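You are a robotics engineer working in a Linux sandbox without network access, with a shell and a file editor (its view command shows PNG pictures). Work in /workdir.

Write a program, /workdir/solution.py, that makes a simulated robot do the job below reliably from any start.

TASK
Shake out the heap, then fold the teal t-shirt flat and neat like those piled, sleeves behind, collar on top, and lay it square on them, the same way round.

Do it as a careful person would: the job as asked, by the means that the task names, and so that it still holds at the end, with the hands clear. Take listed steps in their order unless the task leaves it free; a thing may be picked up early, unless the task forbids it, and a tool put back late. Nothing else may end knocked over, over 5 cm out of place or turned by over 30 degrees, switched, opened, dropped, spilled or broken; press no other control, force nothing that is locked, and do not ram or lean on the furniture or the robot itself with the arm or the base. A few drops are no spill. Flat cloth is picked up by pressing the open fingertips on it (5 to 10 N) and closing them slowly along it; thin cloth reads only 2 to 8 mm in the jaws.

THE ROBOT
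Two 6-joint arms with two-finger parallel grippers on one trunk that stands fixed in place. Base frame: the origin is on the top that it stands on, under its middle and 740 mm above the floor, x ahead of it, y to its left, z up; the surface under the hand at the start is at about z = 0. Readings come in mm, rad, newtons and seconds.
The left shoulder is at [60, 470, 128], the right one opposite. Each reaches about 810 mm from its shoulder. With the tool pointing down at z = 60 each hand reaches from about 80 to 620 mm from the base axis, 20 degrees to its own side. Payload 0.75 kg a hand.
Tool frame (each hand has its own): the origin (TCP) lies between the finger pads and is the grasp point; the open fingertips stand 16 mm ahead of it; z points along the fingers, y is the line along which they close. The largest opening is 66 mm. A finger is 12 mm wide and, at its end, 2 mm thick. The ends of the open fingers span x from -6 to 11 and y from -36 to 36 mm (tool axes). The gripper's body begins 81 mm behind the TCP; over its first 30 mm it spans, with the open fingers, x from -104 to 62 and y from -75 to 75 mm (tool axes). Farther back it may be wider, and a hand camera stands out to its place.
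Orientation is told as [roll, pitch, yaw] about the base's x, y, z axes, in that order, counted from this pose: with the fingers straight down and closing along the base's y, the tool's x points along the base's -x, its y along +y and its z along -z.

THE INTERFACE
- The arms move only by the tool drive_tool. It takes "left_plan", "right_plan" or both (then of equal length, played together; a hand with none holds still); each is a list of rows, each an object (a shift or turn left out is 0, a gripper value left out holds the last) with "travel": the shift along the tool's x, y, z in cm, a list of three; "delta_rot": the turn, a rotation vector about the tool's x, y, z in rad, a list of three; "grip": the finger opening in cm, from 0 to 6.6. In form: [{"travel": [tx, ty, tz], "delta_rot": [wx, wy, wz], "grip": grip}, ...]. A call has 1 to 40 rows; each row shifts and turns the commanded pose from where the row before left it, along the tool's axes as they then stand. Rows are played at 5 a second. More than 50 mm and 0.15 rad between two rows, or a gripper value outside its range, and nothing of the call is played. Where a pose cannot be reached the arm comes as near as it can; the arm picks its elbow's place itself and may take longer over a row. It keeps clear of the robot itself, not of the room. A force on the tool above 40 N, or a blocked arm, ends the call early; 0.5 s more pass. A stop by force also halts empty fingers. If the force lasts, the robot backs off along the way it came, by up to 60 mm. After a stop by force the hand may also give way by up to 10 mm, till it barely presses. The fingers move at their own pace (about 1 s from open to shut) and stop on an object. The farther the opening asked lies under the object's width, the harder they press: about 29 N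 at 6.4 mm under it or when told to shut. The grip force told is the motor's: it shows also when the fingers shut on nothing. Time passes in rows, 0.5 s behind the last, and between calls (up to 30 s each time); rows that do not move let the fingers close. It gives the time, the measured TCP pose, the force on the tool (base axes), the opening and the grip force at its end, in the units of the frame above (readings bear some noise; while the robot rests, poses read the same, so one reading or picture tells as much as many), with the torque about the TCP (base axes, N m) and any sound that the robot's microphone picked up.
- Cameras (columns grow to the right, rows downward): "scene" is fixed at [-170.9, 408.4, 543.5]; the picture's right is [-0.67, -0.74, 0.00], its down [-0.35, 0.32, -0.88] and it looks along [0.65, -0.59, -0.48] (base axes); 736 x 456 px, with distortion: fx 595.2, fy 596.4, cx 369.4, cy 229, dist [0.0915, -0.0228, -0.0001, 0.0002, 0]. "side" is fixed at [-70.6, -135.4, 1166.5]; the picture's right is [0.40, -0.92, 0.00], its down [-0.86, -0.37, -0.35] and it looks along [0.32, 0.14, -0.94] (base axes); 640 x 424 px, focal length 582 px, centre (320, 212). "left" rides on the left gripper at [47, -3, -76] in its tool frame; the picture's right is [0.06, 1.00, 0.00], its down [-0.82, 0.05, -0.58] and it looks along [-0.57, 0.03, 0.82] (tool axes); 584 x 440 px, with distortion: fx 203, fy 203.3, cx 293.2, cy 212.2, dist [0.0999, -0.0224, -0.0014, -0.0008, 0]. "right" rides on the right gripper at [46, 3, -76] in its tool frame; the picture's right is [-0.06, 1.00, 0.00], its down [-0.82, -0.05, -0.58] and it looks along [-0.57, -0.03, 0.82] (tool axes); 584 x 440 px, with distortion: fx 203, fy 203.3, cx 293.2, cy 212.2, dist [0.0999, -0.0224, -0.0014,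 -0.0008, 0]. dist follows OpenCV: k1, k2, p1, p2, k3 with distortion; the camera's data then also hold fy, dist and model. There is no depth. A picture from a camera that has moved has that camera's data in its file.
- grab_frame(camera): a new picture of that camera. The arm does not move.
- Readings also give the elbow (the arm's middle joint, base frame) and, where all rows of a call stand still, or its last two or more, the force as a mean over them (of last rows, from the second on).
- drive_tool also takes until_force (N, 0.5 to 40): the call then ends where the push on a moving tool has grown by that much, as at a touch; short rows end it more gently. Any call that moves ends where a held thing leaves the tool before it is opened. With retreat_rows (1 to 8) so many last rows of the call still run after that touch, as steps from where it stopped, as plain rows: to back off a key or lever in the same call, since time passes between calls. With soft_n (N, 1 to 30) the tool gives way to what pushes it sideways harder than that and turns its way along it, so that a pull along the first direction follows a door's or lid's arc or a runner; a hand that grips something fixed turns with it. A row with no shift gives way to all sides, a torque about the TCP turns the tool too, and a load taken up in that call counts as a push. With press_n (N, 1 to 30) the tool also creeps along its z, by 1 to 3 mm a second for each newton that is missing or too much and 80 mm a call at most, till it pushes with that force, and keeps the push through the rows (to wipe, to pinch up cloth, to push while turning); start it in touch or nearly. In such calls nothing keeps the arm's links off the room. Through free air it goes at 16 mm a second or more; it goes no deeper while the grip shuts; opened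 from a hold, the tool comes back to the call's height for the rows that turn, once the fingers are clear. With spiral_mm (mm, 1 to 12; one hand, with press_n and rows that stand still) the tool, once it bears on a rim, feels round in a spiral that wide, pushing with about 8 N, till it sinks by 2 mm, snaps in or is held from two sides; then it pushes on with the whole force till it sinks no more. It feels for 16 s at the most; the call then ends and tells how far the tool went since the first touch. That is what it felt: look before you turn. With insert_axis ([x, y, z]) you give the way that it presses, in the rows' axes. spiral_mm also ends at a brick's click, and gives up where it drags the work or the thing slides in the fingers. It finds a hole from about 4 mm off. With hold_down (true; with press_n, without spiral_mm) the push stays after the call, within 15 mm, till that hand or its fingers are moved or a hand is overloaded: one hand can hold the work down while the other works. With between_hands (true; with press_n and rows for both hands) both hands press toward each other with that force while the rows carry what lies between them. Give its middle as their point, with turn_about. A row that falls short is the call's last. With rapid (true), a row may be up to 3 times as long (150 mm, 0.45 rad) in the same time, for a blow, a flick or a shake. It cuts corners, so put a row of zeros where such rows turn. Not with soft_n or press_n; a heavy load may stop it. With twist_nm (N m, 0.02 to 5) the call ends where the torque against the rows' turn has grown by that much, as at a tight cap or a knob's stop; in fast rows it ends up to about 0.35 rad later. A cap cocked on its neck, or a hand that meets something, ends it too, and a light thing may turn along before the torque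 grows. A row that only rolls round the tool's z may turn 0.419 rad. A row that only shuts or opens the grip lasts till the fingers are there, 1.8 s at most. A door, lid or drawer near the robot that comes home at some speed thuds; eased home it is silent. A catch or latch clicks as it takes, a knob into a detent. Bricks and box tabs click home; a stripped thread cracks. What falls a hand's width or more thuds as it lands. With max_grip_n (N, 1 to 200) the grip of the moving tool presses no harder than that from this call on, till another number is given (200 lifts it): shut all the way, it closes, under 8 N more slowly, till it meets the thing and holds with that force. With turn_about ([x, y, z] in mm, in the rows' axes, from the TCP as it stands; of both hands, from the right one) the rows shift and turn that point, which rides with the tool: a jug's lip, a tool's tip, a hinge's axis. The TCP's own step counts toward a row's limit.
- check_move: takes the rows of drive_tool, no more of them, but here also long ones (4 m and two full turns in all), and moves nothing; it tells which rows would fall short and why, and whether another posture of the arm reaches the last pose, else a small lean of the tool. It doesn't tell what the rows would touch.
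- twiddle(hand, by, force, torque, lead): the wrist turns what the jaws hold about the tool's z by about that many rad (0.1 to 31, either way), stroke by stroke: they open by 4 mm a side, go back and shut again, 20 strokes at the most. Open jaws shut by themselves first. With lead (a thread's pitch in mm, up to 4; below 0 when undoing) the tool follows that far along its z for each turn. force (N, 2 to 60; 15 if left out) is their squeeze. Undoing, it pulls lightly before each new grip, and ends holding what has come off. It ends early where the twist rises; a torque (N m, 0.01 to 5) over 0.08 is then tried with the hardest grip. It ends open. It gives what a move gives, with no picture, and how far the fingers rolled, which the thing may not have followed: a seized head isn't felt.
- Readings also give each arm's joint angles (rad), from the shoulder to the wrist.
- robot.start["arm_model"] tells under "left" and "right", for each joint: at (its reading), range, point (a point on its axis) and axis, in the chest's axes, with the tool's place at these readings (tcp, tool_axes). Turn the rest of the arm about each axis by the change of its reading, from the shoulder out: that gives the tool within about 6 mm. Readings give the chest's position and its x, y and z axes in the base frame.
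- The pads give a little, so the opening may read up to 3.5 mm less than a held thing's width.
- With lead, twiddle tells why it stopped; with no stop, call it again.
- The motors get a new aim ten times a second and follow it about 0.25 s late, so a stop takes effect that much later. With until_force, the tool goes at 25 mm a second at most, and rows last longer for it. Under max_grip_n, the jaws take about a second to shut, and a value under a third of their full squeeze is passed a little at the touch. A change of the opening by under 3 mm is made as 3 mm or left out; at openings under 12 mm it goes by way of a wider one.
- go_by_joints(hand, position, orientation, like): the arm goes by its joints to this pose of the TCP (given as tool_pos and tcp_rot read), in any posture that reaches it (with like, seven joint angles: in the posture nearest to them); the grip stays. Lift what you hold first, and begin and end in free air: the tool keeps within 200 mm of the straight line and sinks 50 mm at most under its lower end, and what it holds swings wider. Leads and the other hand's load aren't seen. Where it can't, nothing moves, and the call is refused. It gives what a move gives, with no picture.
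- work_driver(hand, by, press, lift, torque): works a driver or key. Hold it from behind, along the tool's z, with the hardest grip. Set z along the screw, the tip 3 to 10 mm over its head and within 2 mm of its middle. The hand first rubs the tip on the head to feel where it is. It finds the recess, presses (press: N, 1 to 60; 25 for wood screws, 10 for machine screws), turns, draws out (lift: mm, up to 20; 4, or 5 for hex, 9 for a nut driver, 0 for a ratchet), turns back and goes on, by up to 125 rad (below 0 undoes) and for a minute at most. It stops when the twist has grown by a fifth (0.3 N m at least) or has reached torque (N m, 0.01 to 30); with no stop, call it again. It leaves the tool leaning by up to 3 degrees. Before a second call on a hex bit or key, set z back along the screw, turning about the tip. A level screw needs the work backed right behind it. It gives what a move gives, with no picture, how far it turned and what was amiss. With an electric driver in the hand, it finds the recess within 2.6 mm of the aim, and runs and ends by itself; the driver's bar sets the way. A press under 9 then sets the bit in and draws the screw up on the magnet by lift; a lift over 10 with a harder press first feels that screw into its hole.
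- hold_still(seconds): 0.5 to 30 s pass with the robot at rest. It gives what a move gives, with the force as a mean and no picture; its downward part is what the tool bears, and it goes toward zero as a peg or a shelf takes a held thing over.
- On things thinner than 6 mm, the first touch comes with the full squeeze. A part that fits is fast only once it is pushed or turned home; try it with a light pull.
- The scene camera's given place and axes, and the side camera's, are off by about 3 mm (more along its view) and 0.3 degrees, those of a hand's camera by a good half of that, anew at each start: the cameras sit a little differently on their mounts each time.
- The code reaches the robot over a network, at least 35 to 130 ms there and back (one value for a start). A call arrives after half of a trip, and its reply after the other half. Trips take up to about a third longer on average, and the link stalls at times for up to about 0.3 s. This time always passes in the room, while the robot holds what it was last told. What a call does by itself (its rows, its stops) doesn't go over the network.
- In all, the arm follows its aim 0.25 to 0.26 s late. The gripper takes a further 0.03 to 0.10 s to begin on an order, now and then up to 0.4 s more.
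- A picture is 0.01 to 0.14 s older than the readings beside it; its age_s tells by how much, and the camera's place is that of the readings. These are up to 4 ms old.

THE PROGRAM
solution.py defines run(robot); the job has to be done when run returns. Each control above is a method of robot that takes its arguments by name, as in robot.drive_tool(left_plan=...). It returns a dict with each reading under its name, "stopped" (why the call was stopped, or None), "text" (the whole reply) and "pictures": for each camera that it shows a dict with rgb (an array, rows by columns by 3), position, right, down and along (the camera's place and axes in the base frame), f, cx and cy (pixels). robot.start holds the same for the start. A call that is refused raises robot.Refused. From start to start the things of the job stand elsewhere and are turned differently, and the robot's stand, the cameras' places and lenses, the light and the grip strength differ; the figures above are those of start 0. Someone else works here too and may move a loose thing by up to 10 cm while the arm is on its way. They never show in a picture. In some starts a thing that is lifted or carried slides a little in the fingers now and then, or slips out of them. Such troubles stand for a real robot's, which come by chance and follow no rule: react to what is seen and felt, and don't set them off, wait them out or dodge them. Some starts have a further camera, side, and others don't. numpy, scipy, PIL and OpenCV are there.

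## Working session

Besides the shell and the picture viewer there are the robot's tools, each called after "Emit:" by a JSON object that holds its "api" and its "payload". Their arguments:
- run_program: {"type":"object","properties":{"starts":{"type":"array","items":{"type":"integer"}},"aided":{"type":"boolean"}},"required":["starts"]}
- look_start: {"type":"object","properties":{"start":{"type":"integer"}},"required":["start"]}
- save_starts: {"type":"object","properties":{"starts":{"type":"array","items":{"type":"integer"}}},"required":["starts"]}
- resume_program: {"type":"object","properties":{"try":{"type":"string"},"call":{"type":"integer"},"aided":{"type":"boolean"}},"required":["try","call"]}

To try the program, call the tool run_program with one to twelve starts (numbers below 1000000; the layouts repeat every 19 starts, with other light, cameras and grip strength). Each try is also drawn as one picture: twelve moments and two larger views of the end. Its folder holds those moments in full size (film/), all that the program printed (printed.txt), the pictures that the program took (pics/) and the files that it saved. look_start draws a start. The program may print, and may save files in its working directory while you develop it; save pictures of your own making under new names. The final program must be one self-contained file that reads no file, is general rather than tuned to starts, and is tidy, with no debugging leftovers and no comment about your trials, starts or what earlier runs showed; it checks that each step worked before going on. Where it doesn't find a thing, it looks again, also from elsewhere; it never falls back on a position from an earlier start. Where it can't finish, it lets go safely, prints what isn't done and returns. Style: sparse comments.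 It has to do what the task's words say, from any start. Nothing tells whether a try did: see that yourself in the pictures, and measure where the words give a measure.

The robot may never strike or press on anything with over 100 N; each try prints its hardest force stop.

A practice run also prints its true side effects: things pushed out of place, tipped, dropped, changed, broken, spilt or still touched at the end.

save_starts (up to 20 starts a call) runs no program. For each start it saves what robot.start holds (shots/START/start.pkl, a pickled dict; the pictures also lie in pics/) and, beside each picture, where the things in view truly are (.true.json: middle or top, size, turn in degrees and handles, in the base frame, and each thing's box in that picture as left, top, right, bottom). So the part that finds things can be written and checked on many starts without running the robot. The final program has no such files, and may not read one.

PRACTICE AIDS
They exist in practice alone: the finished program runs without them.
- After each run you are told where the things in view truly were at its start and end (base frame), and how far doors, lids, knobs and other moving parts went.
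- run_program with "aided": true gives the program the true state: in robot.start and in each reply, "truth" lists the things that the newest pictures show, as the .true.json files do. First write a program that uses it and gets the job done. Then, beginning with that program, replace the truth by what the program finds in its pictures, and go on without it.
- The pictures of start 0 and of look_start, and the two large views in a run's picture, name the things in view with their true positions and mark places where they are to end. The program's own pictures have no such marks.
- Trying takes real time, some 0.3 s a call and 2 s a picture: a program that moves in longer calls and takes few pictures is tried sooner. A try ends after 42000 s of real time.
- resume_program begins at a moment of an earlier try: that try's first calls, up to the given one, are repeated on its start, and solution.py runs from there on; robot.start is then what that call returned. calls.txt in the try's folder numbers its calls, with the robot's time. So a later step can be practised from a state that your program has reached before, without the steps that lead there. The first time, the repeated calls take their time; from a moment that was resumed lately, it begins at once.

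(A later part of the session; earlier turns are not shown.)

```bash
cd /workdir; sed -n 420,925p src/job.py
```

```text
        self.go({arm: [dict(grip=45), dict(tip=arm.tip + [0, 0, 90])] for arm in self.arms})

    def pull_out(self):
        """With one hand, draw the cloth by an end to where both hands reach it."""
        points = self.sight.points[::7]
        points = points[(sample(self.sight.depth, points) < 14) & [self.pinchable(point) for point in points]]
        if not len(points):
            raise Setback("the shirt is out of reach")
        middle = self.sight.points.mean(0)
        end = max(points, key=lambda p: norm(p - middle) - 2 * self.effort(self.arm_for(p), p))
        arm = self.arm_for(end)
        self.pinch({arm: Grasp(end, perp(end - middle), leeway=1.5)})
        self.lay_from(arm)

    def lay_from(self, arm):
        """Lay the cloth that hangs from one hand in a line across the station."""
        line = [at(self.station.place((170, v * arm.side)), z) for v, z in ((-130, 470), (-110, 370), (20, 190), (130, 65))]
        self.go({arm: [dict(tip=at(arm.tip, max(arm.tip[2], 250)))]})
        self.go({arm: arm.route(line[0], yaw=arm.azimuth(line[0]), lean=UPRIGHT) + [dict(tip=tip) for tip in line[1:]]})
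        self.go({arm: [dict(grip=45), dict(tip=arm.tip + [0, 0, 90])]})
        self.released = []

    def find_hem(self, lie):
        """Grasps on the hem's two corners if they show, else None."""
        frame, misfit = fit_hem(self.sight)
        if misfit > 7.5:
            frame = lie
        if frame is None:
            return None
        corners = frame.place([(0, 150), (0, -150)])
        # Where the cloth was held at random it may show a corner that is not at a seam.
        if sum(map(self.just_held, corners)) not in (0, 2 * (self.lays > 0)) or sample(self.sight.depth, corners).min() < -40:
            return None
        a, b = self.hem_corners(frame)
        swap = self.pair_cost(b.place, a.place) < self.pair_cost(a.place, b.place)
        return dict(zip(self.arms, (b, a) if swap else (a, b)))

    def hem_corners(self, frame):
        """Grasps on the left and the right corner of the hem in frame."""
        coords = frame.coords(self.sight.points[sample(self.table, self.sight.points) > 4])
        grasps = []
        for side in (1, -1):
            way = unit((1, -side))
            close = coords[np.linalg.norm(coords - (0, 154 * side), axis=1) < 70]
            if not len(close):
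                raise Setback("a corner of the hem is not seen")
            grasps.append(Grasp(frame.place(extreme(close, -way, 3) + 6 * way), frame.place(way) - frame.origin, leeway=0.8))
        return grasps

    def hang(self, hem, frame):
        """Take the hem as near to its corners as there is room, and shake the shirt, ready to be laid along frame.

        Returns the hands' frame, their half distance, and the frame that they have to follow.
        """
        a, b = (hem[arm].place for arm in self.arms)
        half, offset = 146.0, 0.0
        for arm, grasp in hem.items():
            grasp.spin = self.spin_between(a, b, (self.station.angle + frame.angle) / 2)
            for _ in range(12):
                if self.plan_grasps({arm: grasp})[1] < 110:
                    break
                grasp.place, half, offset = grasp.place + 10 * arm.side * unit(b - a), half - 5, offset - 5 * arm.side
        return *self.shake_out(self.take_pair(hem), (half,), 485), Frame(frame.place((0, offset)), frame.angle)

    def lay_flat(self, hem):
        """Lay the shirt out at the station, from the collar to the hem."""
        middle, half, frame = self.hang(hem, self.station)
        far = self.within_reach(frame, 424, half, 450)
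        self.carry(chain(self.swing_to(middle, half, Frame(frame.place((far, 0)), frame.angle), half, (485, 450)),
                         self.abreast(frame, half, [(min(far, 400), 380), (min(far, 330), 290)]),
                         self.abreast(frame, half, [(184, 150)], 0.45, 0.3, 0.2),
                         self.abreast(frame, half, [(76, 60), (35, 24), (25, 15)], 0.42, 0.42, 0.7)), speed=220)
        self.released = [arm.tip[:2] for arm in self.arms]
        self.release({arm: unit(arm.side * frame.across - frame.along) for arm in self.arms}, 22, 18)

    def turn_over(self, hem):
        """Set the hem down lengthwise and take it again with the hands exchanged."""
        room = np.minimum(depth_inside(~self.pile.footprint()), self.table)

        def cost(option):
            frame, way = option
            total = 0.5 * np.maximum(20 - sample(room, frame.place(grid((0, 260 * way), (-160, 160)))), 0).mean()
            for arm in self.arms:
                first, last, again = frame.place([(200 * way, 146 * arm.side), (0, 146 * arm.side), (0, -146 * arm.side)])
                total += (max(arm.distance(first) - arm.reach(450) + 15, 0) + 2 * max(45 - sample(room, last), 0)
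                          + max(arm.distance(last) - 680, 0) + 0.5 * self.effort(arm, again))
            return total

        frame, way = min(((Frame((x, y), angle), way) for x in (255, 270, 285, 300) for y in range(-160, 161, 20)
                          for angle in (np.pi / 2, -np.pi / 2) for way in (1, -1)), key=cost)
        middle, half, track = self.hang(hem, frame)
        self.carry(chain(self.swing_to(middle, half, Frame(track.place((200 * way, 0)), frame.angle), half, (485, 450)),
                         self.abreast(track, half, [(way * s, z) for s, z in ((200, 260), (110, 110), (45, 35), (18, 15))], 0.2)),
                   speed=200)
        self.release({arm: -way * frame.along for arm in self.arms}, 22, 18)
        self.observe(frame.place((80 * way, 0)))
        corners = self.hem_corners(Frame(frame.origin, bearing(way * frame.along)))
        self.lay_flat(dict(zip(self.arms, corners[::-way])))

    def shirt_frame(self):
        """Where the shirt lies if its body is spread flat, else None."""
        middle = self.sight.points.mean(0)
        guesses = [Frame(middle - 215 * heading(angle), angle) for angle in self.station.angle + np.array([-0.3, 0, 0.3])]
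        frame, _ = fit_outline(self.sight.depth, BODY_OUTLINE[BODY_OUTLINE[:, 0] < 240], guesses)
        body = self.on_table(frame, np.r_[BODY_OUTLINE, grid((280, 340), (-160, 160), (3, 2))])
        missing = -sample(self.sight.depth, frame.place(body)) > np.where(body[:, 0] < 240, 16, 32)
        return frame if missing.sum() < 2 and norm(frame.origin - self.station.origin) < 50 else None

    def covers(self, frame, *coords):
        """Whether there is cloth at these places on both sides of the shirt's middle line."""
        both = np.r_[coords, np.multiply(coords, (1, -1))]
        return (sample(self.sight.depth, frame.place(self.on_table(frame, both))) > -3).all()

    def on_table(self, frame, coords):
        return coords[sample(self.table, frame.place(coords)) > 8]

    # Folding

    def crease_excess(self, frame, side):
        """While a sleeve is held over: how much too far out its crease lies, or zero once the whole shirt slides."""
        sight = Sight(self.eyes.glance(self.arms), 7.0, self.pile, 2.5)
        slide = median_seen(edges(sight, frame, -side, CHEST_ROWS) - edges(self.sight, frame, -side, CHEST_ROWS), 0.0)
        if slide > 14:
            return 0.0
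        return median_seen(edges(sight, frame, side, CHEST_ROWS) + max(slide, -15) - self.pile.crease(), 0.0)

    def carry_over(self, frame, side, start, end, height):
        """Pinch the cloth's edge at start and take it in an arc to that height over end. Returns the arm."""
        arc = min(85, 0.45 * (start[1] - end[1]))
        start, end = frame.place(np.multiply([start, end], (1, side)))
        arm, way = self.arm_for(start, end), unit(end - start)
        self.pinch({arm: Grasp(start, way, spin=wrap(arm.azimuth(start) - arm.azimuth(end)), leeway=1.2)})
        self.carry({arm: [dict(tip=at(start + (end - start) * (1 - np.cos(np.pi * t)) / 2,
                                      4 + (height - 4) * t + arc * abs(np.sin(np.pi * t))**0.8), lean=-0.5 * t * way)
                          for t in np.arange(1, 7) / 6]}, speed=160)
        return arm

    def fold_edge(self, frame, side, start, along):
        """Fold the edge at start over the crease, to that distance from the hem or as near as the mast allows."""
        end = np.array([along, min(self.pile.width - start[1], start[1] - 50)])
        while norm(frame.place(end * (1, side))) < 96:
            end += (2, 2)
        self.release({self.carry_over(frame, side, start, end, 17): -side * frame.across})
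        return True

    def fold_hem(self, frame, side):
        """Fold the hem's corner in, unless it has followed the sleeve. True if it had not."""
        coords = frame.coords(self.sight.points) * (1, side)
        out = coords[(coords[:, 1] > self.pile.width / 2 + 16) & (coords[:, 0] < 90)]
        return len(out) > 15 and self.fold_edge(frame, side, extreme(out, (-0.6, 1)) + (5, -7), 14)

    def fold_sleeve(self, frame, side):
        """Lay the sleeve over on the back, and draw it on until the crease is in place. True if it was out."""
        start = np.array([312, borders(frame.coords(self.sight.points) * (1, side), 300, 324)[1] - 8])
        if start[1] < self.pile.width / 2 + 25:
            return False
        while start[1] > 150 and not self.pinchable(frame.place(start * (1, side))):
            start[1] -= 4
        end, inward = np.array([315, self.pile.width + 20 - start[1]]), -side * frame.across
        arm, room = self.carry_over(frame, side, start, end, 42), min(end[1] + self.pile.crease() - 20, 70)
        while (pull := min(1.8 * self.crease_excess(frame, side), 30, room)) > 5:
            self.carry({arm: [dict(tip=arm.tip + at(pull * inward, 0)), {}]}, speed=80)
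            room -= pull
        self.carry({arm: [dict(tip=at(arm.tip[:2] + 6 * inward, 18 if side > 0 else 26))]}, speed=80)
        self.release({arm: inward})
        return True

    def tuck(self, frame, side):
        """Fold in what still sticks out on that side. True if there was anything."""
        coords = frame.coords(self.sight.points) * (1, side)
        out = coords[(coords[:, 1] > self.pile.width / 2 + 22) & (sample(self.table, self.sight.points) > 15)]
        if len(out) <= 15:
            return False
        start = extreme(out, (0, 1)) - (0, 6)
        return self.fold_edge(frame, side, start, max(start[0], 14))

    def fold_side(self, frame, side):
        """Fold a side on to the back: first by its sleeve, then by its hem, then by whatever still sticks out."""
        opposite = edges(self.sight, frame, -side, SIDE_ROWS)

        def look():
            nonlocal frame
            frame = follow(self.observe(frame.place((220, 0)), 5.0), frame, -side, opposite)

        for fold in (self.fold_sleeve, self.fold_hem, self.tuck, self.tuck):
            if self.insist(lambda: fold(frame, side), look):
                self.insist(look)
        return frame

    def fold_sides(self, frame):
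        """Fold both sides with their sleeves on to the back, the second one along the first."""
        frame = self.fold_side(frame, 1)
        crease = self.pile.crease()
        frame = follow(self.sight, frame, 1, np.clip(edges(self.sight, frame, 1, SIDE_ROWS), crease, crease + 8))
        return self.fold_side(frame, -1)

    def limit(self, tolerance):
        """A tolerance in mm, which grows with each fold that had to be begun anew."""
        return tolerance + 4 * self.refolds

    def strip_frame(self, frame):
        """Check the shirt that lies at about frame with its sides folded, and return its frame."""
        coords = frame.coords(self.sight.points)
        low, high = (frame.place((s, borders(coords, s - 50, s + 50).mean())) for s in (80, 330))
        strip = Frame(low, bearing(high - low))
        coords = strip.coords(self.sight.points)
        widths = np.array([np.ptp(borders(coords, s - 20, s + 20)) for s in range(90, 300, 40)]) - self.pile.width
        if (np.ptp(coords[:, 0]) < 370 or np.ptp(coords[:, 1]) > self.pile.width + self.limit(35)
                or widths.max() > self.limit(8) or widths.min() < -self.limit(36)):
            raise Spoilt("the sides are not folded evenly")
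        return Frame(strip.place((borders(coords[:, ::-1], -70, 70)[0], 0)), strip.angle)

    def end_grasp(self, strip, arm):
        """A grasp on the strip's hem end, moved to its corner where the mast is in the way."""
        coords = strip.coords(self.sight.points)
        edge = borders(coords, 15, 50)[int(arm.side > 0)]
        options = []
        for inset, up, slant, opening in ((24, 4, 0, 45), (18, 6, 0.3, 40), (13, 8, 0.55, 40), (8, 10, 0.8, 40),
                                          (7, 13, 1.2, 36), (3, 22, 1.2, 32), (3, 32, 1.2, 32)):
            v, closing = edge - inset * arm.side, heading(strip.angle - arm.side * slant)
            spot = strip.place((borders(coords[:, ::-1], v - 9, v + 9)[0] + up, v))
            grasp = Grasp(spot, closing, -0.5 * arm.side * perp(closing), opening, leeway=0.2)
            options.append((max(self.plan_grasps({arm: grasp})[1], 50) + up, grasp))
        return min(options, key=lambda option: option[0])[1]

    def fold_half(self, frame, length):
        """Fold the hem up to the collar; returns the frame of the packet that this should give."""
        strip = self.strip_frame(frame)
        grasps = {arm: self.end_grasp(strip, arm) for arm in self.arms}
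        grips = [strip.coords(grasps[arm].place)[1] for arm in self.arms]
        half = min((grips[0] - grips[1]) / 2, 76)
        offset = np.mean(grips) - borders(strip.coords(self.sight.points), 15, 50).mean()
        self.take_pair(grasps)

        def beside(points, forward=0.0):
            return self.abreast(Frame(strip.place((0, offset)), strip.angle), half, points, 0.5, forward)

        collar = SHIRT_LENGTH - 10
        while collar > 310 and (sample(self.table, strip.place((collar, 0))) < 15 or
                                any(arm.distance(strip.place((collar - 48, half * arm.side))) > 675 for arm in self.arms)):
            collar -= 5
        # Lifting the hem steeply draws the collar in, to where it lies on the table and within reach.
        lift = 158 + 1.15 * (378 - collar)
        top = collar - 245
        self.carry(beside([(25, 60), (45, lift), ((45 + top) / 2, max(lift, 145)), (top, 170)]), speed=150)
        coords = strip.coords(Sight(self.eyes.glance(self.arms), 4.0, self.pile).points)
        coords = coords[(abs(coords[:, 1]) < 130) & (coords[:, 0] > collar - 140)]
        if len(coords) > 500 and abs(coords[:, 0].max() - collar) < 65:
            collar = np.mean([extreme(coords[coords[:, 1] * side > 20], (1, 0))[0] + 2 for side in (1, -1)])
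            strip = Frame(strip.place((0, np.clip(borders(coords, collar - 85, collar - 35).mean(), -20, 20))), strip.angle)
        end = collar - 2 * length + 392
        self.carry(chain(beside([(end - 115, 155), (end - 50, 100)], -0.15), beside([(end - 12, 50), (end, 28)], -0.3)),
                   speed=170)
        self.release({arm: strip.along for arm in self.arms})
        return Frame(strip.place((collar - length, 0)), strip.angle)

    def packet_frame(self, guess):
        """Check the packet that lies at about guess. Its frame starts at the middle of its fold and points to the collar."""
        coords = guess.coords(self.observe(guess.place((110, 0)), 12.0).points)
        fold = borders(coords[:, ::-1], -50, 50)[0]
        low, high = (guess.place((fold + s, borders(coords, fold + s - 25, fold + s + 25).mean())) for s in (40, 150))
        angle = guess.angle + wrap(bearing(high - low) - guess.angle) / 2
        packet = Frame(low - 40 * heading(angle), angle)
        size = np.ptp(packet.coords(self.sight.points), axis=0)
        if (abs(size - (self.pile.length - 3, self.pile.width + 3)).max() > self.limit(19)
                or area(self.sight.cloth) < 0.8 * size.prod() or self.face_up()):
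            raise Spoilt("the folded shirt is not square or not of the pile's size")
        return packet

    # Stacking

    def aim(self):
        """Where the packet is to lie: square on the pile, but clear of the arms' bases."""
        shift = np.zeros(2)
        for arm in self.arms:
            nearest = min(map(arm.distance, self.pile.corners()))
            shift += unit(self.pile.origin - arm.shoulder[:2]) * np.clip(120 - nearest, 0, 10)
        return Frame(self.pile.place((self.pile.length / 2, 0)) + shift, self.pile.angle)

    def flipping(self, packet):
        """Paths on which both hands take the packet by its fold to hang before the pile, and then lay it on."""
        aim, top = self.aim(), self.pile.height
        aim = Frame(aim.origin, packet.angle + wrap(aim.angle - packet.angle))
        lift = self.abreast(packet, FOLD_GRIP, [(15, 75), (35, 140), (60, 200), (80, 260), (80, top + 255)])
        swing = self.swing_to(Frame(packet.place((80, 0)), packet.angle), FOLD_GRIP,
                              Frame(aim.place((-239, 0)), aim.angle), FOLD_GRIP, (top + 255, top + 255))
        lower = chain(self.abreast(aim, FOLD_GRIP, [(-239, top + 203), (-209, top + 190), (-152, top + 154)]),
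                      self.abreast(aim, FOLD_GRIP, [(-94, top + 99)], 0.5, -0.15),
                      self.abreast(aim, FOLD_GRIP, [(-47, top + 44), (-21, top + 18)], 0.5, -0.3))
        return chain(lift, swing), lower

    def both_can_stack(self, packet):
        self.twist = {arm: -arm.side * np.pi / 2 for arm in self.arms}
        paths = self.eased(chain(*self.flipping(packet)))
        return abs(wrap(self.pile.angle - packet.angle)) < 1.6 and self.mover.allows(paths) and all(
            self.unease(arm, step["tip"], step["yaw"], step["lean"]) < 6 and norm(step["tip"][:2]) > 110
            and arm.distance(step["tip"]) < arm.reach(step["tip"][2]) + 5 for arm, path in paths.items() for step in path)

    def check_pile(self, arms):
        if self.pile_moved(Sight(self.eyes.glance(arms), 4.0)):
            raise Spoilt("the pile has been moved")

    def stack_with_both(self, packet):
        """Lift the packet by both ends of its fold and lay it face up on the pile."""
        self.take_pair({arm: Grasp(packet.place((10, FOLD_GRIP * arm.side)), packet.along, -0.5 * arm.side * packet.across,
                                   48.0, wrap(self.pile.angle - packet.angle), 0.2, 12.0) for arm in self.arms})
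        bring, lower = self.flipping(packet)
        self.carry(chain(bring, {arm: [dict(rows=3)] for arm in self.arms}), speed=150)
        self.check_pile(self.arms)
        self.carry(lower, speed=120)
        self.release({arm: self.pile.along for arm in self.arms})

    def stack_with_one(self, packet):
        """Lift the packet by the middle of its fold and lay it face up on the pile."""
        aim, spot = self.aim(), packet.place((23, 0))
        arm = self.arm_for(spot, aim.place((-36, 0)), aim.place((-180, 0)))
        # Far out the hand cannot lean back, and draws the fold along as it lets go.
        short = np.clip(0.2 * (arm.distance(aim.place((64, 0))) - 570), 0, 22)
        path = [dict(tip=at(aim.place((s - short, 0)), self.pile.height + z), lean=-lean * aim.along)
                for s, z, lean in ((-263, 260, 0), (-263, 185, 0), (-218, 175, 0), (-158, 140, 0.1), (-103, 90, 0.3),
                                   (-58, 40, 0.6), (-33, 16, 0.6))]
        drift = arm.azimuth(path[-1]["tip"]) - arm.azimuth(spot)
        spin = wrap(aim.angle - packet.angle - drift)
        # A deep pinch raises a ridge that keeps the hanging packet flat.
        self.pinch({arm: Grasp(spot, packet.along, opening=OPEN, spin=spin, leeway=0.0)})
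        self.carry({arm: [dict(tip=at(packet.place((s, 0)), z)) for s, z in ((30, 75), (55, 130), (85, 180), (130, 290))]},
                   speed=150)
        self.carry({arm: arm.route(path[0]["tip"], yaw=arm.yaw + drift + spin, lean=UPRIGHT) + [dict(rows=3)]}, speed=150)
        self.check_pile([arm])
        self.carry({arm: path[1:]}, speed=120)
        self.release({arm: aim.along}, 30)

    def smooth(self, spots):
        """At each spot along the pile's middle, set the fingertips down and part them to flatten the cloth."""
        arm = self.arm_for(*(self.pile.place((s, 0)) for s in spots))
        for s in spots:
            place = self.pile.place((s, 0))
            plans, cost = self.plan_grasps({arm: Grasp(place, self.pile.across, opening=12.0, leeway=0.15)})
            if cost > 200:
                continue
            self.mover.travel({arm: dict(plans[arm], tip=at(place, 140))})
            self.go({arm: [dict(tip=at(place, self.pile.height + 8), speed=90)]})
            for _ in range(6):
                if arm.force[2] > 6:
                    break
                self.go({arm: [dict(tip=arm.tip - [0, 0, 3])]})
            self.go({arm: [dict(grip=OPEN, rows=7), dict(tip=at(place, 140))]})

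    def stack(self, guess, both):
        packet = self.packet_frame(guess)
        self.find_pile(self.sight.views, self.pile.flower)
        if both and self.both_can_stack(packet):
            self.stack_with_both(packet)
        else:
            self.stack_with_one(packet)
            attempt(lambda: self.smooth((-20, -65, -80)))

    def faults(self):
        """Look at the shirt on the pile. Returns whether one lies there, and what is amiss with it."""
        pile = self.pile
        views = self.view_closely(pile.origin) + self.eyes.look(pile.origin, [self.arm_for(pile.origin)], 250.0, 40.0, 0.3)
        self.sight = Sight(views, pile.height + 2)
        flower = locate_flower(views, at(pile.flower, pile.height + 28))
        if flower is None:
            return True, ["its front does not show"]
        if flower[2] < pile.height + 10:
            return False, ["it is not on the pile"]
        coords = pile.coords(MAP_XY[self.sight.cloth & Sight(views, pile.height + 24).cloth & near(pile.origin, 260)])
        extremes = np.r_[coords[:, 1].min(), coords[:, 1].max(), coords[:, 0].max()]
        sides = np.r_[borders(coords, -80, 80), borders(coords[:, ::-1], -66, 66)[1]]
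        shift = pile.coords(flower[:2]) - pile.coords(pile.flower)
        checks = {"it hangs over the pile's edge": (abs(coords) - (pile.length / 2, pile.width / 2)).max() > 22,
                  "something sticks out": abs(extremes - sides).max() > 13,
                  "it lies off the pile's middle": (abs(shift + (11, 0)) > (27, 20)).any(),
                  "its front is pleated": flower_area(views, flower) < 0.85 * pile.flower_area}
        return True, [fault for fault, found in checks.items() if found]

    def take_off(self):
        """Take the shirt off the pile and lay it on the table; lifted by a shoulder, it falls open."""
        spots = self.pile.place(grid((25 - self.pile.length / 2, self.pile.length / 2 - 35), (-45, 45), (2, 2)))
        arm, spot = min(((arm, spot) for arm in self.arms for spot in spots),
                        key=lambda option: self.effort(*option) + 0.2 * self.pile.coords(option[1])[0])
        self.pinch({arm: Grasp(spot, self.pile.along, leeway=1.5)})
        self.carry({arm: [dict(tip=at(spot, 380))]})
        self.lay_from(arm)

    # The whole job

    def recover(self):
        """After a setback, put down what is still held and get the hands up."""
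        holding = [arm for arm in self.arms if arm.holds() and arm.tip[2] > 120]
        try:
            if len(holding) == 1:
                self.let_go([arm for arm in self.arms if arm not in holding])
                self.rest([arm for arm in self.arms if arm not in holding])
                self.lay_from(holding[0])
            elif holding:
                bar = Frame((self.left.tip + self.right.tip)[:2] / 2, bearing(perp(self.right.tip - self.left.tip)))
                half, height = norm(self.left.tip - self.right.tip) / 2, self.left.tip[2]
                goal = Frame(self.station.place((180, 0)), self.station.angle)
                self.carry(chain(self.swing_to(bar, half, goal, half, (height, height)), self.abreast(goal, half, [(-80, 80)])))
        except Setback as setback:
            print(setback)
        self.let_go(self.arms)

    def let_go(self, arms):
        self.go({arm: [dict(grip=max(arm.grip, 40), rows=3)] for arm in arms})
        for arm in arms:
            self.raise_hand(arm)

    def insist(self, step, look=lambda: None):
        """Do a step; after a setback, let go, look again and do it anew."""
        for tries_left in (2, 1, 0):
            try:
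                return step()
            except Setback as setback:
                if isinstance(setback, Spoilt) or not tries_left:
                    raise
                print(setback)
                self.recover()
                look()

    def face_up(self):
        return area(self.sight.white & self.sight.cloth) > 1000

    def fold_and_review(self, frame):
        """Fold the spread shirt and stack it. True if it is to stay on the pile."""
        self.lays, self.spreads, self.unrollings, self.released = 0, 0, 0, []
        try:
            frame = self.fold_sides(frame)
            both = self.both_can_stack(Frame(frame.place((190, 0)), frame.angle))
            packet = self.insist(lambda: self.fold_half(frame, self.pile.length - (12 if both else 6)),
                                 lambda: self.observe(frame.place((220, 0)), 5.0))
            self.insist(lambda: self.stack(packet, both))
        except Setback:
            self.refolds += 1
            raise
        return self.review()

    def review(self):
        """True if the shirt is to stay on the pile as it lies; else it is taken off."""
        there, faults = self.insist(self.faults)
        if not there:
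            self.sight = Sight([view for spot in LOOKOUTS for view in self.eyes.look(spot, [self.arm_for(spot)])], 4.0, self.pile)
            return False
        if faults:
            print("The shirt on the pile is not neat:", "; ".join(faults))
            if self.rounds < LAST_RESTART:
                self.take_off()
                return False
        return True

    def advance(self):
        """Look at the shirt and do what comes next. True once it is to stay on the pile."""
        try:
            self.observe()
        except Unseen:
            return self.review()
        frame = self.shirt_frame()
        lie = frame or (fit_shirt(self.sight, self.released) if self.released else None)
        hem = self.find_hem(lie)
        if frame and not self.face_up():
            # Without cloth beside both armpits, a sleeve is tucked away or the body is rolled off its seams.
            unrolled = self.covers(frame, (288, 172)) or self.unrollings > 2
            if unrolled and (self.covers(frame, (320, 174), (360, 155)) or self.lays > 1 or not hem):
                return self.fold_and_review(frame)
            if self.lays > 1 or not hem:
                self.unrollings, hem = self.unrollings + 1, None
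        self.lays += 1
        if hem and self.face_up() and area(self.sight.cloth) > 100000 and self.station.coords(hem[self.left].place)[0] < 120:
            self.lays = 1
            self.turn_over(hem)
        elif hem and self.lays < 4:
            self.lay_flat(hem)
        else:
            self.lays, self.spreads = 0, self.spreads + 1
            self.spread(lie if self.spreads % 5 else None)
        return False


def chain(*paths):
    return {arm: [step for path in paths for step in path[arm]] for arm in paths[0]}


def run(robot):
    job = Job(robot)
    while job.rounds < ROUNDS:
        job.rounds += 1
        try:
            if job.station is None:
                job.survey()
            if job.advance():
                break
        except (Setback, ValueError, IndexError) as setback:
            print(setback)
            attempt(job.recover)
    else:
        print("Not done: the shirt does not lie neatly folded on the pile.")
    attempt(lambda: job.rest(job.arms))


def attempt(step):
    try:
        step()
    except Setback as setback:
        print(setback)
```

```bash
cd /workdir; cat src/shapes.py src/dbg.py
```

```text
# Half of the spread shirt's outline: distance from the hem, distance from the middle line.
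HALF_SHIRT = np.array([(0, 0), (2, 157), (253, 159), (254, 196), (330, 237), (388, 158), (416, 100), (434, 51), (423, 0)])
SHIRT_LENGTH = 434.0
SIDE_ROWS = np.r_[30:236:6, 290:330:4]
CHEST_ROWS = np.r_[270:380:4]


def trace(corners, step=12.0):
    return np.concatenate([np.linspace(a, b, int(norm(b - a) / step) + 1, endpoint=False)
                           for a, b in zip(corners[:-1], corners[1:])])


SHIRT_OUTLINE = trace(np.r_[HALF_SHIRT, HALF_SHIRT[-2::-1] * [1, -1]].astype(float))
BODY_OUTLINE = SHIRT_OUTLINE[(SHIRT_OUTLINE[:, 0] < 240) | (SHIRT_OUTLINE[:, 0] > 395)]


def grid(along, across, count=(8, 12)):
    return np.stack(np.meshgrid(np.linspace(*along, count[0]), np.linspace(*across, count[1])), -1).reshape(-1, 2)


class Frame:
    """Axes on the table. For the shirt they start at the hem's middle and point to the collar and to the left."""

    def __init__(self, origin, angle):
        self.origin, self.angle = np.asarray(origin, float), float(angle)
        self.along = heading(angle)
        self.across = perp(self.along)

    def place(self, coords):
        return self.origin + np.asarray(coords, float) @ np.array([self.along, self.across])

    def coords(self, points):
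        return (points - self.origin) @ np.array([self.along, self.across]).T


def fit_outline(depth, outline, guesses):
    """The frame that lays outline best on the edge of a shape, and its cost."""
    fits = [least_squares(lambda x: sample(depth, Frame(x[:2], x[2]).place(outline)), [*guess.origin, guess.angle],
                          loss="cauchy", f_scale=5, x_scale=(1, 1, 0.005), max_nfev=40)
            for guess in guesses]
    best = min(fits, key=lambda fit: fit.cost)
    return Frame(best.x[:2], wrap(best.x[2])), best.cost / len(outline)


def extreme(points, direction, band=4.0):
    """The middle of a shape's farthest tip in that direction."""
    reach = points @ unit(direction)
    tip = points[reach.argmax()]
    return points[(reach > reach.max() - band) & (np.linalg.norm(points - tip, axis=1) < 25)].mean(0)


def borders(coords, low, high):
    """The median right and left border of a shape between two distances along its frame."""
    rows = [coords[(coords[:, 0] >= s) & (coords[:, 0] < s + 6), 1] for s in np.arange(low, high, 6)]
    ends = [(row.min(), row.max()) for row in rows if len(row)]
    if not ends:
        raise Setback("the cloth is not where it should be")
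    return np.median(ends, axis=0)


def edges(sight, frame, side, rows):
    """At these distances along frame, how far to that side the cloth gives way to bare table; nan where it is hidden."""
    across = np.arange(24.0, 290.0, CELL)
    lines = frame.place(np.stack(np.meshgrid(rows, side * across, indexing="ij"), -1))
    teal, wood = (sample(mask.astype(np.float32), lines) > 0.5 for mask in (sight.teal, sight.wood))
    index, bare = np.arange(len(across)), wood.argmax(1)
    last = (teal * index * (index < bare[:, None])).max(1)
    return np.where((last > 0) & (bare - last < 7), across[last] + CELL / 2, np.nan)


def median_seen(values, otherwise):
    seen = values[np.isfinite(values)]
    return np.median(seen) if len(seen) > 2 else otherwise


def follow(sight, frame, side, before):
    """The frame, moved with the cloth's edge on that side, which lay so far out at SIDE_ROWS."""
    slide = side * (edges(sight, frame, side, SIDE_ROWS) - before)
    seen = abs(slide) < 45
    middle, swing = least_squares(lambda x: np.r_[x[0] + x[1] * (SIDE_ROWS[seen] / 180 - 1) - slide[seen], 0.3 * x],
                                  (0, 0), loss="soft_l1", f_scale=3).x
    return Frame(frame.place((0, middle - swing)), frame.angle + swing / 180)


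def fit_hem(sight):
    """The frame in which the cloth ends most like the shirt's hem, and the misfit in mm."""
    outline = trace(np.array([(110, 154), (0, 154), (0, -154), (110, -154)], float))
    inside, outside = grid((25, 130), (-125, 125)), grid((15, 60), (-190, 190), (4, 2))
    found = []
    for angle in np.arange(0, 2 * np.pi, np.pi / 12):
        coords = Frame((0, 0), angle).coords(sight.points)
        low = np.percentile(coords[:, 0], 1.5)
        end = coords[coords[:, 0] < low + 90, 1]
        guess = Frame(Frame((0, 0), angle).place((low, (end.min() + end.max()) / 2)), angle)
        frame, _ = fit_outline(sight.depth, outline, [guess])
        misfit = (np.minimum(abs(sample(sight.depth, frame.place(outline))), 30).mean()
                  + 40 * (sample(sight.depth, frame.place(inside)) < 0).mean()
                  + 10 * (sample(sight.depth, frame.place(outside)) > 0).mean())
        found.append((frame, misfit))
    return min(found, key=lambda hem: hem[1])


def fit_shirt(sight, held):
    """How the shirt lies, told from its flat part away from the two places where it was held; None if unclear."""
    contours = cv2.findContours(sight.cloth.astype(np.uint8), cv2.RETR_EXTERNAL, cv2.CHAIN_APPROX_NONE)[0]
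    rim, inner = (points[abs((points - held[0]) @ perp(unit(held[1] - held[0]))) > 70]
                  for points in (places(max(contours, key=len)[::4, 0]), sight.points[::40]))
    if len(rim) < 30 or not len(inner):
        return None
    shape = depth_inside(cv2.fillPoly(np.zeros(MAP_X.shape, np.uint8), [cells(SHIRT_OUTLINE).astype(np.int32)], 1) > 0)
    found = []
    for angle in np.arange(0, 2 * np.pi, np.pi / 12):
        guesses = [Frame(origin, angle) for origin in sight.points.mean(0) - 217 * heading(angle)
                   + grid((-130, 130), (-130, 130), (14, 14))]
        misfits = np.minimum(abs(sample(shape, np.array([guess.coords(rim) for guess in guesses]))), 30).mean(1)
        fit = least_squares(lambda x: sample(shape, Frame(x[:2], x[2]).coords(rim)), [*guesses[misfits.argmin()].origin, angle],
                            loss="cauchy", f_scale=8, x_scale=(1, 1, 0.005), max_nfev=15)
        frame = Frame(fit.x[:2], wrap(fit.x[2]))
        found.append((frame, np.minimum(abs(fit.fun), 30).mean() + 40 * (sample(shape, frame.coords(inner)) < -10).mean()))
    frame, misfit = min(found, key=lambda option: option[1])
    return frame if misfit < 15 else None


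class Pile(Frame):
    """The pile: its axes start at its middle and point from the collars to the fold."""

    def __init__(self, origin, angle, length=222.0, width=180.0, height=42.0):
        super().__init__(origin, angle)
        self.length, self.width, self.height = length, width, height
        self.flower, self.flower_area = self.place((45, 0)), 0.0

    def crease(self):
        """How far from the middle line a side is creased; the folds widen a little as they settle."""
        return self.width / 2 - 8

    def corners(self):
        return np.array([at(self.place((s * self.length / 2, v * self.width / 2)), z)
                         for s in (1, -1) for v in (1, -1) for z in (0, self.height)])

    def gap(self, balls):
        offsets = np.c_[abs(self.coords(balls[:, :2])), balls[:, 2]] - (self.length / 2, self.width / 2, self.height + 6)
        return float((np.linalg.norm(np.maximum(offsets, 0), axis=1) - balls[:, 3]).min())

    def footprint(self):
        return hull(self.corners()[:, :2])


def flowers(view, height):
    """The middles of the whole flower prints that view shows, taken to lie at that height."""
    plan = view.plan(height, 2.5)
    return [MAP_XY[patch].mean(0) for patch in patches(prints(plan, is_teal(plan)), 2200)]


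def flower_area(views, flower):
    """How much of the flower print at that point shows; pleats make it less."""
    plans = (view.plan(flower[2], 2.5) for view in views)
    areas = [area(prints(plan, is_teal(plan)) & near(flower, 70)) for plan in plans]
    return np.median([size for size in areas if size > 0.7 * max(areas)] or 0.0)


def locate_flower(views, guess, radius=70.0):
    """The point nearest to the lines of sight to the flower at about guess, or None if no view shows it."""
    matrix, target, seen = np.diag([0, 0, 2e-3]), np.array([0, 0, 2e-3 * guess[2]]), False
    for view in views:
        for place in flowers(view, guess[2]):
            if norm(place - guess[:2]) < radius:
                ray = unit(at(place, guess[2]) - view.position)
                across = np.eye(3) - np.outer(ray, ray)
                matrix, target, seen = matrix + across, target + across @ view.position, True
    return np.linalg.solve(matrix, target) if seen else None


def fit_pile(views, flower):
    """The pile under that flower, and how ill its outline fits."""
    sight = Sight(views, 0.7 * flower[2])
    depth = depth_inside(sight.teal & near(flower, 200))
    outline = trace(np.array([(-105, 90), (111, 90), (111, -90), (-105, -90), (-105, 90)], float))
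    guesses = [Frame(flower[:2] - 45 * heading(angle), angle) for angle in np.arange(0, 2 * np.pi, np.pi / 12)]
    guesses.sort(key=lambda guess: np.minimum(abs(sample(depth, guess.place(outline))), 20).mean())
    frame, cost = fit_outline(depth, outline, guesses[:1])
    coords = frame.coords(MAP_XY[depth > 0])
    coords = coords[(abs(coords) < (135, 110)).all(1)]
    if area(depth > 0) < 20000 or cost > 40:
        return None, 40 + cost
    right, left = borders(coords, -80, 80)
    front, back = borders(coords[:, ::-1], -66, 66)
    front = min(front, *(borders(coords[:, ::-1], v - 9, v + 9)[0] for v in (-52, 52)))
    pile = Pile(frame.place(((front + back) / 2, (left + right) / 2)), frame.angle, back - front, left - right, flower[2])
    pile.flower, pile.flower_area = flower[:2], flower_area(views, flower)
    return pile, cost


def table_top(views):
    """The table on the map: the hull of what most views show as wood around the robot."""
    votes = np.zeros(MAP_X.shape)
    for view in views:
        plan = view.plan(0.0, 1.5)
        votes += 1.5 * view.is_wood(plan, 0.62) - (~view.is_wood(plan) & ~is_teal(plan) & (plan.max(-1) > 60))
    wood = morph(morph(votes > 0, cv2.MORPH_CLOSE, 6), cv2.MORPH_OPEN, 16)
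    parts = [part for part in patches(wood, 10000) if area(part & near((80, 0), 300)) > 5000]
    if not parts:
        raise Setback("the table is not seen")
    return hull(MAP_XY[np.any(parts, axis=0)])


import time, pickle, traceback, functools
T0=time.time();N=[0]
np.set_printoptions(precision=1,suppress=True,linewidth=250)
def log(*a):
    with open('log.txt','a') as f: print(*a,file=f)
def _fmt(x):
    if isinstance(x,Pile): return f'Pile({x.origin},{np.degrees(x.angle):.1f},{x.length:.0f}x{x.width:.0f}x{x.height:.0f},fl {x.flower})'
    if isinstance(x,Frame): return f'Frame({x.origin},{np.degrees(x.angle):.1f})'
    if isinstance(x,Grasp): return f'G({x.place},{np.degrees(bearing(x.closing)):.0f},sp {x.spin:.1f})'
    if isinstance(x,Arm): return x.name
    if isinstance(x,dict): return '{'+', '.join(f'{_fmt(k)}:{_fmt(v)}' for k,v in x.items())+'}'
    if isinstance(x,(list,tuple)): return '['+', '.join(_fmt(v) for v in x[:4])+']' if not(len(x) and isinstance(x[0],View)) else f'{len(x)} views'
    if isinstance(x,float): return f'{x:.2f}'
    return str(x) if not isinstance(x,Sight) else f'Sight({area(x.cloth):.0f},white {area(x.white&x.cloth):.0f})'
def _pack(views): return [dict(v.__dict__,rgb=cv2.imencode('.jpg',v.rgb[...,::-1],[1,97,cv2.IMWRITE_JPEG_SAMPLING_FACTOR,cv2.IMWRITE_JPEG_SAMPLING_FACTOR_444])[1]) for v in views]
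def dump(tag,views,job,**k):
    N[0]+=1;log('  dump',N[0],tag,'calls',CALLS[0])
    pickle.dump(dict(views=_pack(views),pile=job.pile and job.pile.__dict__,station=job.station and job.station.__dict__,**k),open(f'{N[0]:02d}_{tag}.pkl','wb'))
def save_state(job):
    pickle.dump(dict(arms=[(a.errors,a.mount) for a in job.arms],atlas=[x.astype(np.float16) for x in job.eyes.atlas],table=job.table>0,pile=job.pile.__dict__,station=job.station.__dict__),open('state.pkl','wb'))
def _wrap(cls,name,after=None):
    f=getattr(cls,name)
    @functools.wraps(f)
    def g(self,*a,**k):
        log(f'> {name} call {CALLS[0]}',_fmt(a)[:230]) if name not in('plan_grasps','find_hem','shirt_frame') else 0
        try: r=f(self,*a,**k)
        except Setback as e:
            if not getattr(e,'said',0): log('  SETBACK',name,e);e.said=1
            raise
        if r is not None: log(f'< {name}',_fmt(r)[:230])
        if after: after(self,r)
        return r
    setattr(cls,name,g)
def _surveyed(j,r):
    log('pile',_fmt(j.pile),'station',_fmt(j.station),*[(np.degrees(a.errors[:6]),a.errors[6:]) for a in j.arms]);dump('survey',j.sight.views,j,height=4.);save_state(j)
_wrap(Job,'survey',_surveyed)
_wrap(Job,'observe',lambda j,r:dump('look',r.views,j,height=r.height))
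_wrap(Job,'view_closely',lambda j,r:dump('close',r,j,height=30.))
_wrap(Job,'crease_excess',lambda j,r:dump('hold',LAST[0].views,j,height=7.))
for _n in 'both_can_stack smooth find_pile hem_corners spread pull_out lay_from find_hem lay_flat turn_over shirt_frame carry_over fold_hem fold_sleeve tuck packet_frame review faults take_off fold_side fold_sides strip_frame covers fold_half stack recover pinch plan_grasps'.split(): _wrap(Job,_n)
_si=Sight.__init__
def _si2(self,views,height,pile=None,*a): _si(self,views,height,pile,*a);LAST[:]=[self]
LAST=[]
Sight.__init__=_si2
_reg=register
def register(*a,**k):
    r=_reg(*a,**k);REG.append(f'{len(r[1])}({norm(r[0][:3])*1000:.0f},{norm(r[0][3:]):.1f})' if r else '-');return r
REG=[];CALLS=[0]
class Spy:
    def __init__(s,r): s.r=r;s.start=r.start;s.Refused=r.Refused;s.job=None
    def grab_frame(s,**k): CALLS[0]+=1;return s.r.grab_frame(**k)
    def go_by_joints(s,**k): CALLS[0]+=1;log('  BYJOINTS',k);r=s.r.go_by_joints(**k);log(r['text']);return r
    def __getattr__(s,n): return getattr(s.r,n)
    def drive_tool(s,**k):
        CALLS[0]+=1;r=s.r.drive_tool(**k);s.last=r
        odd=[l for l in r['text'].split('\n') if not l.startswith(('time','left_','right_','chest','left joints','right joints','stops so'))]
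        if odd: log('  TEXT',CALLS[0],len(k.get('left_plan') or k.get('right_plan')),'rows',*odd)
        return r
_go=Mover.go
def _go2(self,paths,*a,**k):
    if REG: log('  reg',*REG);REG.clear()
    try: return _go(self,paths,*a,**k)
    finally:
        r=self.reply
        log(f"  go {CALLS[0]} t{r['time']:.0f} real {time.time()-T0:.0f} {(r['stopped'] or '')[:90]}",*[f"| {a.name[0]} {a.tip.round()} e {(a.true_tip()-a.tip).round()} F {a.force.round()} o {a.opening}" for a in paths])
Mover.go=_go2
def print(*a,file=None,_p=print):
    if file: _p(*a,file=file)
    else: _p(*a);log('PRINT',*a)
_run=run
def run(robot):
    import os;log('cwd',os.getcwd())
    try: (globals().get('experiment') or _run)(Spy(robot))
    except Exception: log(traceback.format_exc());raise

_ff=Job.faults
def _faults(self):
    n=len(ALLV);r=_ff(self);dump('final',ALLV[n:],self,height=50.);ALLV.clear();return r
Job.faults=_faults
ALLV=[];_lk=Eyes.look
def _look(self,*a,**k):
    r=_lk(self,*a,**k);ALLV.extend(r);return r
Eyes.look=_look
_ei=Eyes.__init__
def _ei2(self,m):
    _ei(self,m)
    import os
    if os.getcwd().split('start')[-1] in NOSIDE: self.overhead=[];log('NO SIDE CAMERA')
Eyes.__init__=_ei2
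NOSIDE=['100','111']
_pr=print
def print(*a,file=None):
    if a and isinstance(a[0],(ValueError,IndexError)): log(traceback.format_exc())
    _pr(*a,file=file)


def resumed(robot,run):
    s0=pickle.load(open('/workdir/shots/0/start.pkl','rb'));st=pickle.load(open(f'/workdir/runs/{run}/state.pkl','rb'))
    r=robot.hold_still(seconds=0.5)
    robot.start=dict(s0,**{k:v for k,v in r.items() if k!='pictures'})
    j=Job(robot)
    for a,(e,m) in zip(j.arms,st['arms']):
        a.errors,a.mount=e,m;a.adopt(a.true_tip(),a.reading[1])
    j.eyes.atlas=tuple(x.astype(np.float32) for x in st['atlas']);j.table=depth_inside(st['table'])
    j.pile=object.__new__(Pile);j.pile.__dict__.update(st['pile']);j.station=Frame(st['station']['origin'],st['station']['angle'])
    return j
def peek(j,tag,cams):
    N[0]+=1
    for c in cams: cv2.imwrite(f'p{N[0]:02d}_{tag}_{c}.jpg',j.mover.robot.grab_frame(camera=c)['pictures'][c]['rgb'][...,::-1])
def watch(j,arm,place,target,lean=.5):
    d=np.asarray(target,float)-np.asarray(place[:2],float)
    j.mover.travel({arm:dict(tip=np.array(place,float),yaw=arm.azimuth(place)+wrap(bearing(d)-arm.azimuth(place)),lean=unit(d)*lean,grip=OPEN)})
def final(j):
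    c=j.pile.origin;a=j.arm_for(c)
    dump('final',[v for back,swing in ((130,.3),(20,-.25)) for v in j.eyes.look(c,[a],250.,back,swing)],j,height=50.)
ROUNDS=18;LAST_RESTART=8
```

```bash
cd /workdir; mkdir -p old/src_039; cp src/*.py old/src_039/; grep -n "TEXT\|SETBACK\|PRINT\|BYJ" runs/039_start99/log.txt | cut -c1-330 | head -30; awk '/go 9[6-9] |go 1[0-2][0-9] /' runs/039_start99/log.txt | cut -c1-240
```

```text
116:  TEXT 104 3 rows right hand out of reach, approached as far as the arm can: row 3 (row 3: the arm would meet the robot's body; short by 5.0 mm and 0.0 rad)
269:  TEXT 188 3 rows right hand out of reach, approached as far as the arm can: row 3 (row 3: the arm would meet the robot's body; short by 4.0 mm and 0.0 rad)
305:  TEXT 217 6 rows stopped in row 2 (right hand): the arm was blocked (arm near the robot's body); the commanded pose is now the measured one
333:PRINT The shirt on the pile is not neat: it hangs over the pile's edge; something sticks out
769:  TEXT 555 10 rows stopped in row 1 (right hand): the force on the tool passed its limit at 42 N (the readings are from after the stop); the commanded pose is now the measured one
771:  SETBACK smooth stopped in row 1 (right hand): the force on the tool passed its limit at 42 N (the readings are from after the stop)
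772:PRINT stopped in row 1 (right hand): the force on the tool passed its limit at 42 N (the readings are from after the stop)
786:PRINT The shirt on the pile is not neat: something sticks out; its front is pleated
  go 99 t164 real 2095  | l [404. -13. 135.] e [ 1.  5. -4.] F [-12.  16.  -3.] o 44.6 | r [105. -10. 135.] e [ 1. -6. -6.] F [  0. -14.  -2.] o 44.6
  go 103 t167 real 2101  | l [404. -13.  40.] e [2. 4. 0.] F [-3.  5.  3.] o 44.6 | r [105. -10.  40.] e [ 1. -3. -1.] F [-1.  1.  4.] o 44.6
  go 104 t168 real 2120  | l [409. -13.   5.] e [0. 0. 0.] F [-11.  18.  10.] o 44.4 | r [105. -10.   3.] e [0. 0. 0.] F [ 0. -1.  9.] o 45.1
  go 105 t170 real 2186  | l [409. -13.   5.] e [ -9. -10.   0.] F [  7. -15.  14.] o 3.4 | r [105. -10.   3.] e [ 5. -0.  0.] F [ 1.  0. 10.] o 3.8
  go 106 t176 real 2321  | l [316. 140. 485.] e [  7.  -8. -18.] F [ 6. -6.  6.] o 2.9 | r [ 292. -151.  485.] e [ 15. -22. -23.] F [ 7.  9. 14.] o 3.4
  go 107 t176 real 2338  | l [316. 140. 485.] e [  7.  -8. -17.] F [ 8. -6.  7.] o 2.9 | r [ 292. -151.  485.] e [ 15. -21. -22.] F [ 8.  8. 13.] o 3.4
  go 108 t178 real 2372  | l [316. 140. 485.] e [  7.  -9. -14.] F [ 8. -9. 13.] o 2.9 | r [ 292. -151.  485.] e [ 16. -20. -25.] F [ 2.  2. -5.] o 3.4
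  go 109 t184 real 2513  | l [121. 155.  15.] e [ 2.  0. -4.] F [ 2. -0.  2.] o 2.9 | r [  98. -136.   15.] e [-15.  -2.  -2.] F [ 3. -8.  3.] o 3.4
  go 110 t186 real 2553  | l [107. 172. 125.] e [  1.   4. -14.] F [-1. -1. -8.] o 28.1 | r [  81. -150.  125.] e [-10.  -0. -10.] F [-0.  2. -7.] o 28.3
  go 111 t190 real 2556  | l [200.  63. 360.] e [ -0.  -1. -12.] F [ -5.  11. -12.] o 66.0 | r [ 155. -305.  360.] e [-17.  -8.  -9.] F [-2. -3. -8.] o 66.0
  go 115 t194 real 2564  | l [270. 280. 360.] e [ 5. -0. -8.] F [ 7. -5.  7.] o 66.0 | r [ 246. -314.  360.] e [ -0. -11. -16.] F [-4. -2. -4.] o 66.0
  go 119 t200 real 2575  | l [412. 165. 135.] e [ -6.   3. -11.] F [-11.  10.  -4.] o 45.1 | r [ 290. -410.  300.] e [  0.  -1. -13.] F [ 0. -1.  4.] o 66.0
  go 122 t202 real 2579  | l [412. 165.  40.] e [-3.  2. -5.] F [ 2. -1.  4.] o 45.1
  go 123 t203 real 2599  | l [412. 165.  -2.] e [ 1. -3.  6.] F [ 2. -2. 19.] o 44.4
  go 124 t206 real 2662  | l [412. 165.  -2.] e [ -2. -12.   6.] F [-3. -0. 15.] o 3.6
  go 125 t209 real 2748  | l [389. -19.  42.] e [ -2.   3. -12.] F [-6. 12.  2.] o 3.1
  go 129 t211 real 2811  | l [388. -25.  18.] e [-1.  4. -8.] F [-9. 17.  7.] o 3.1
```

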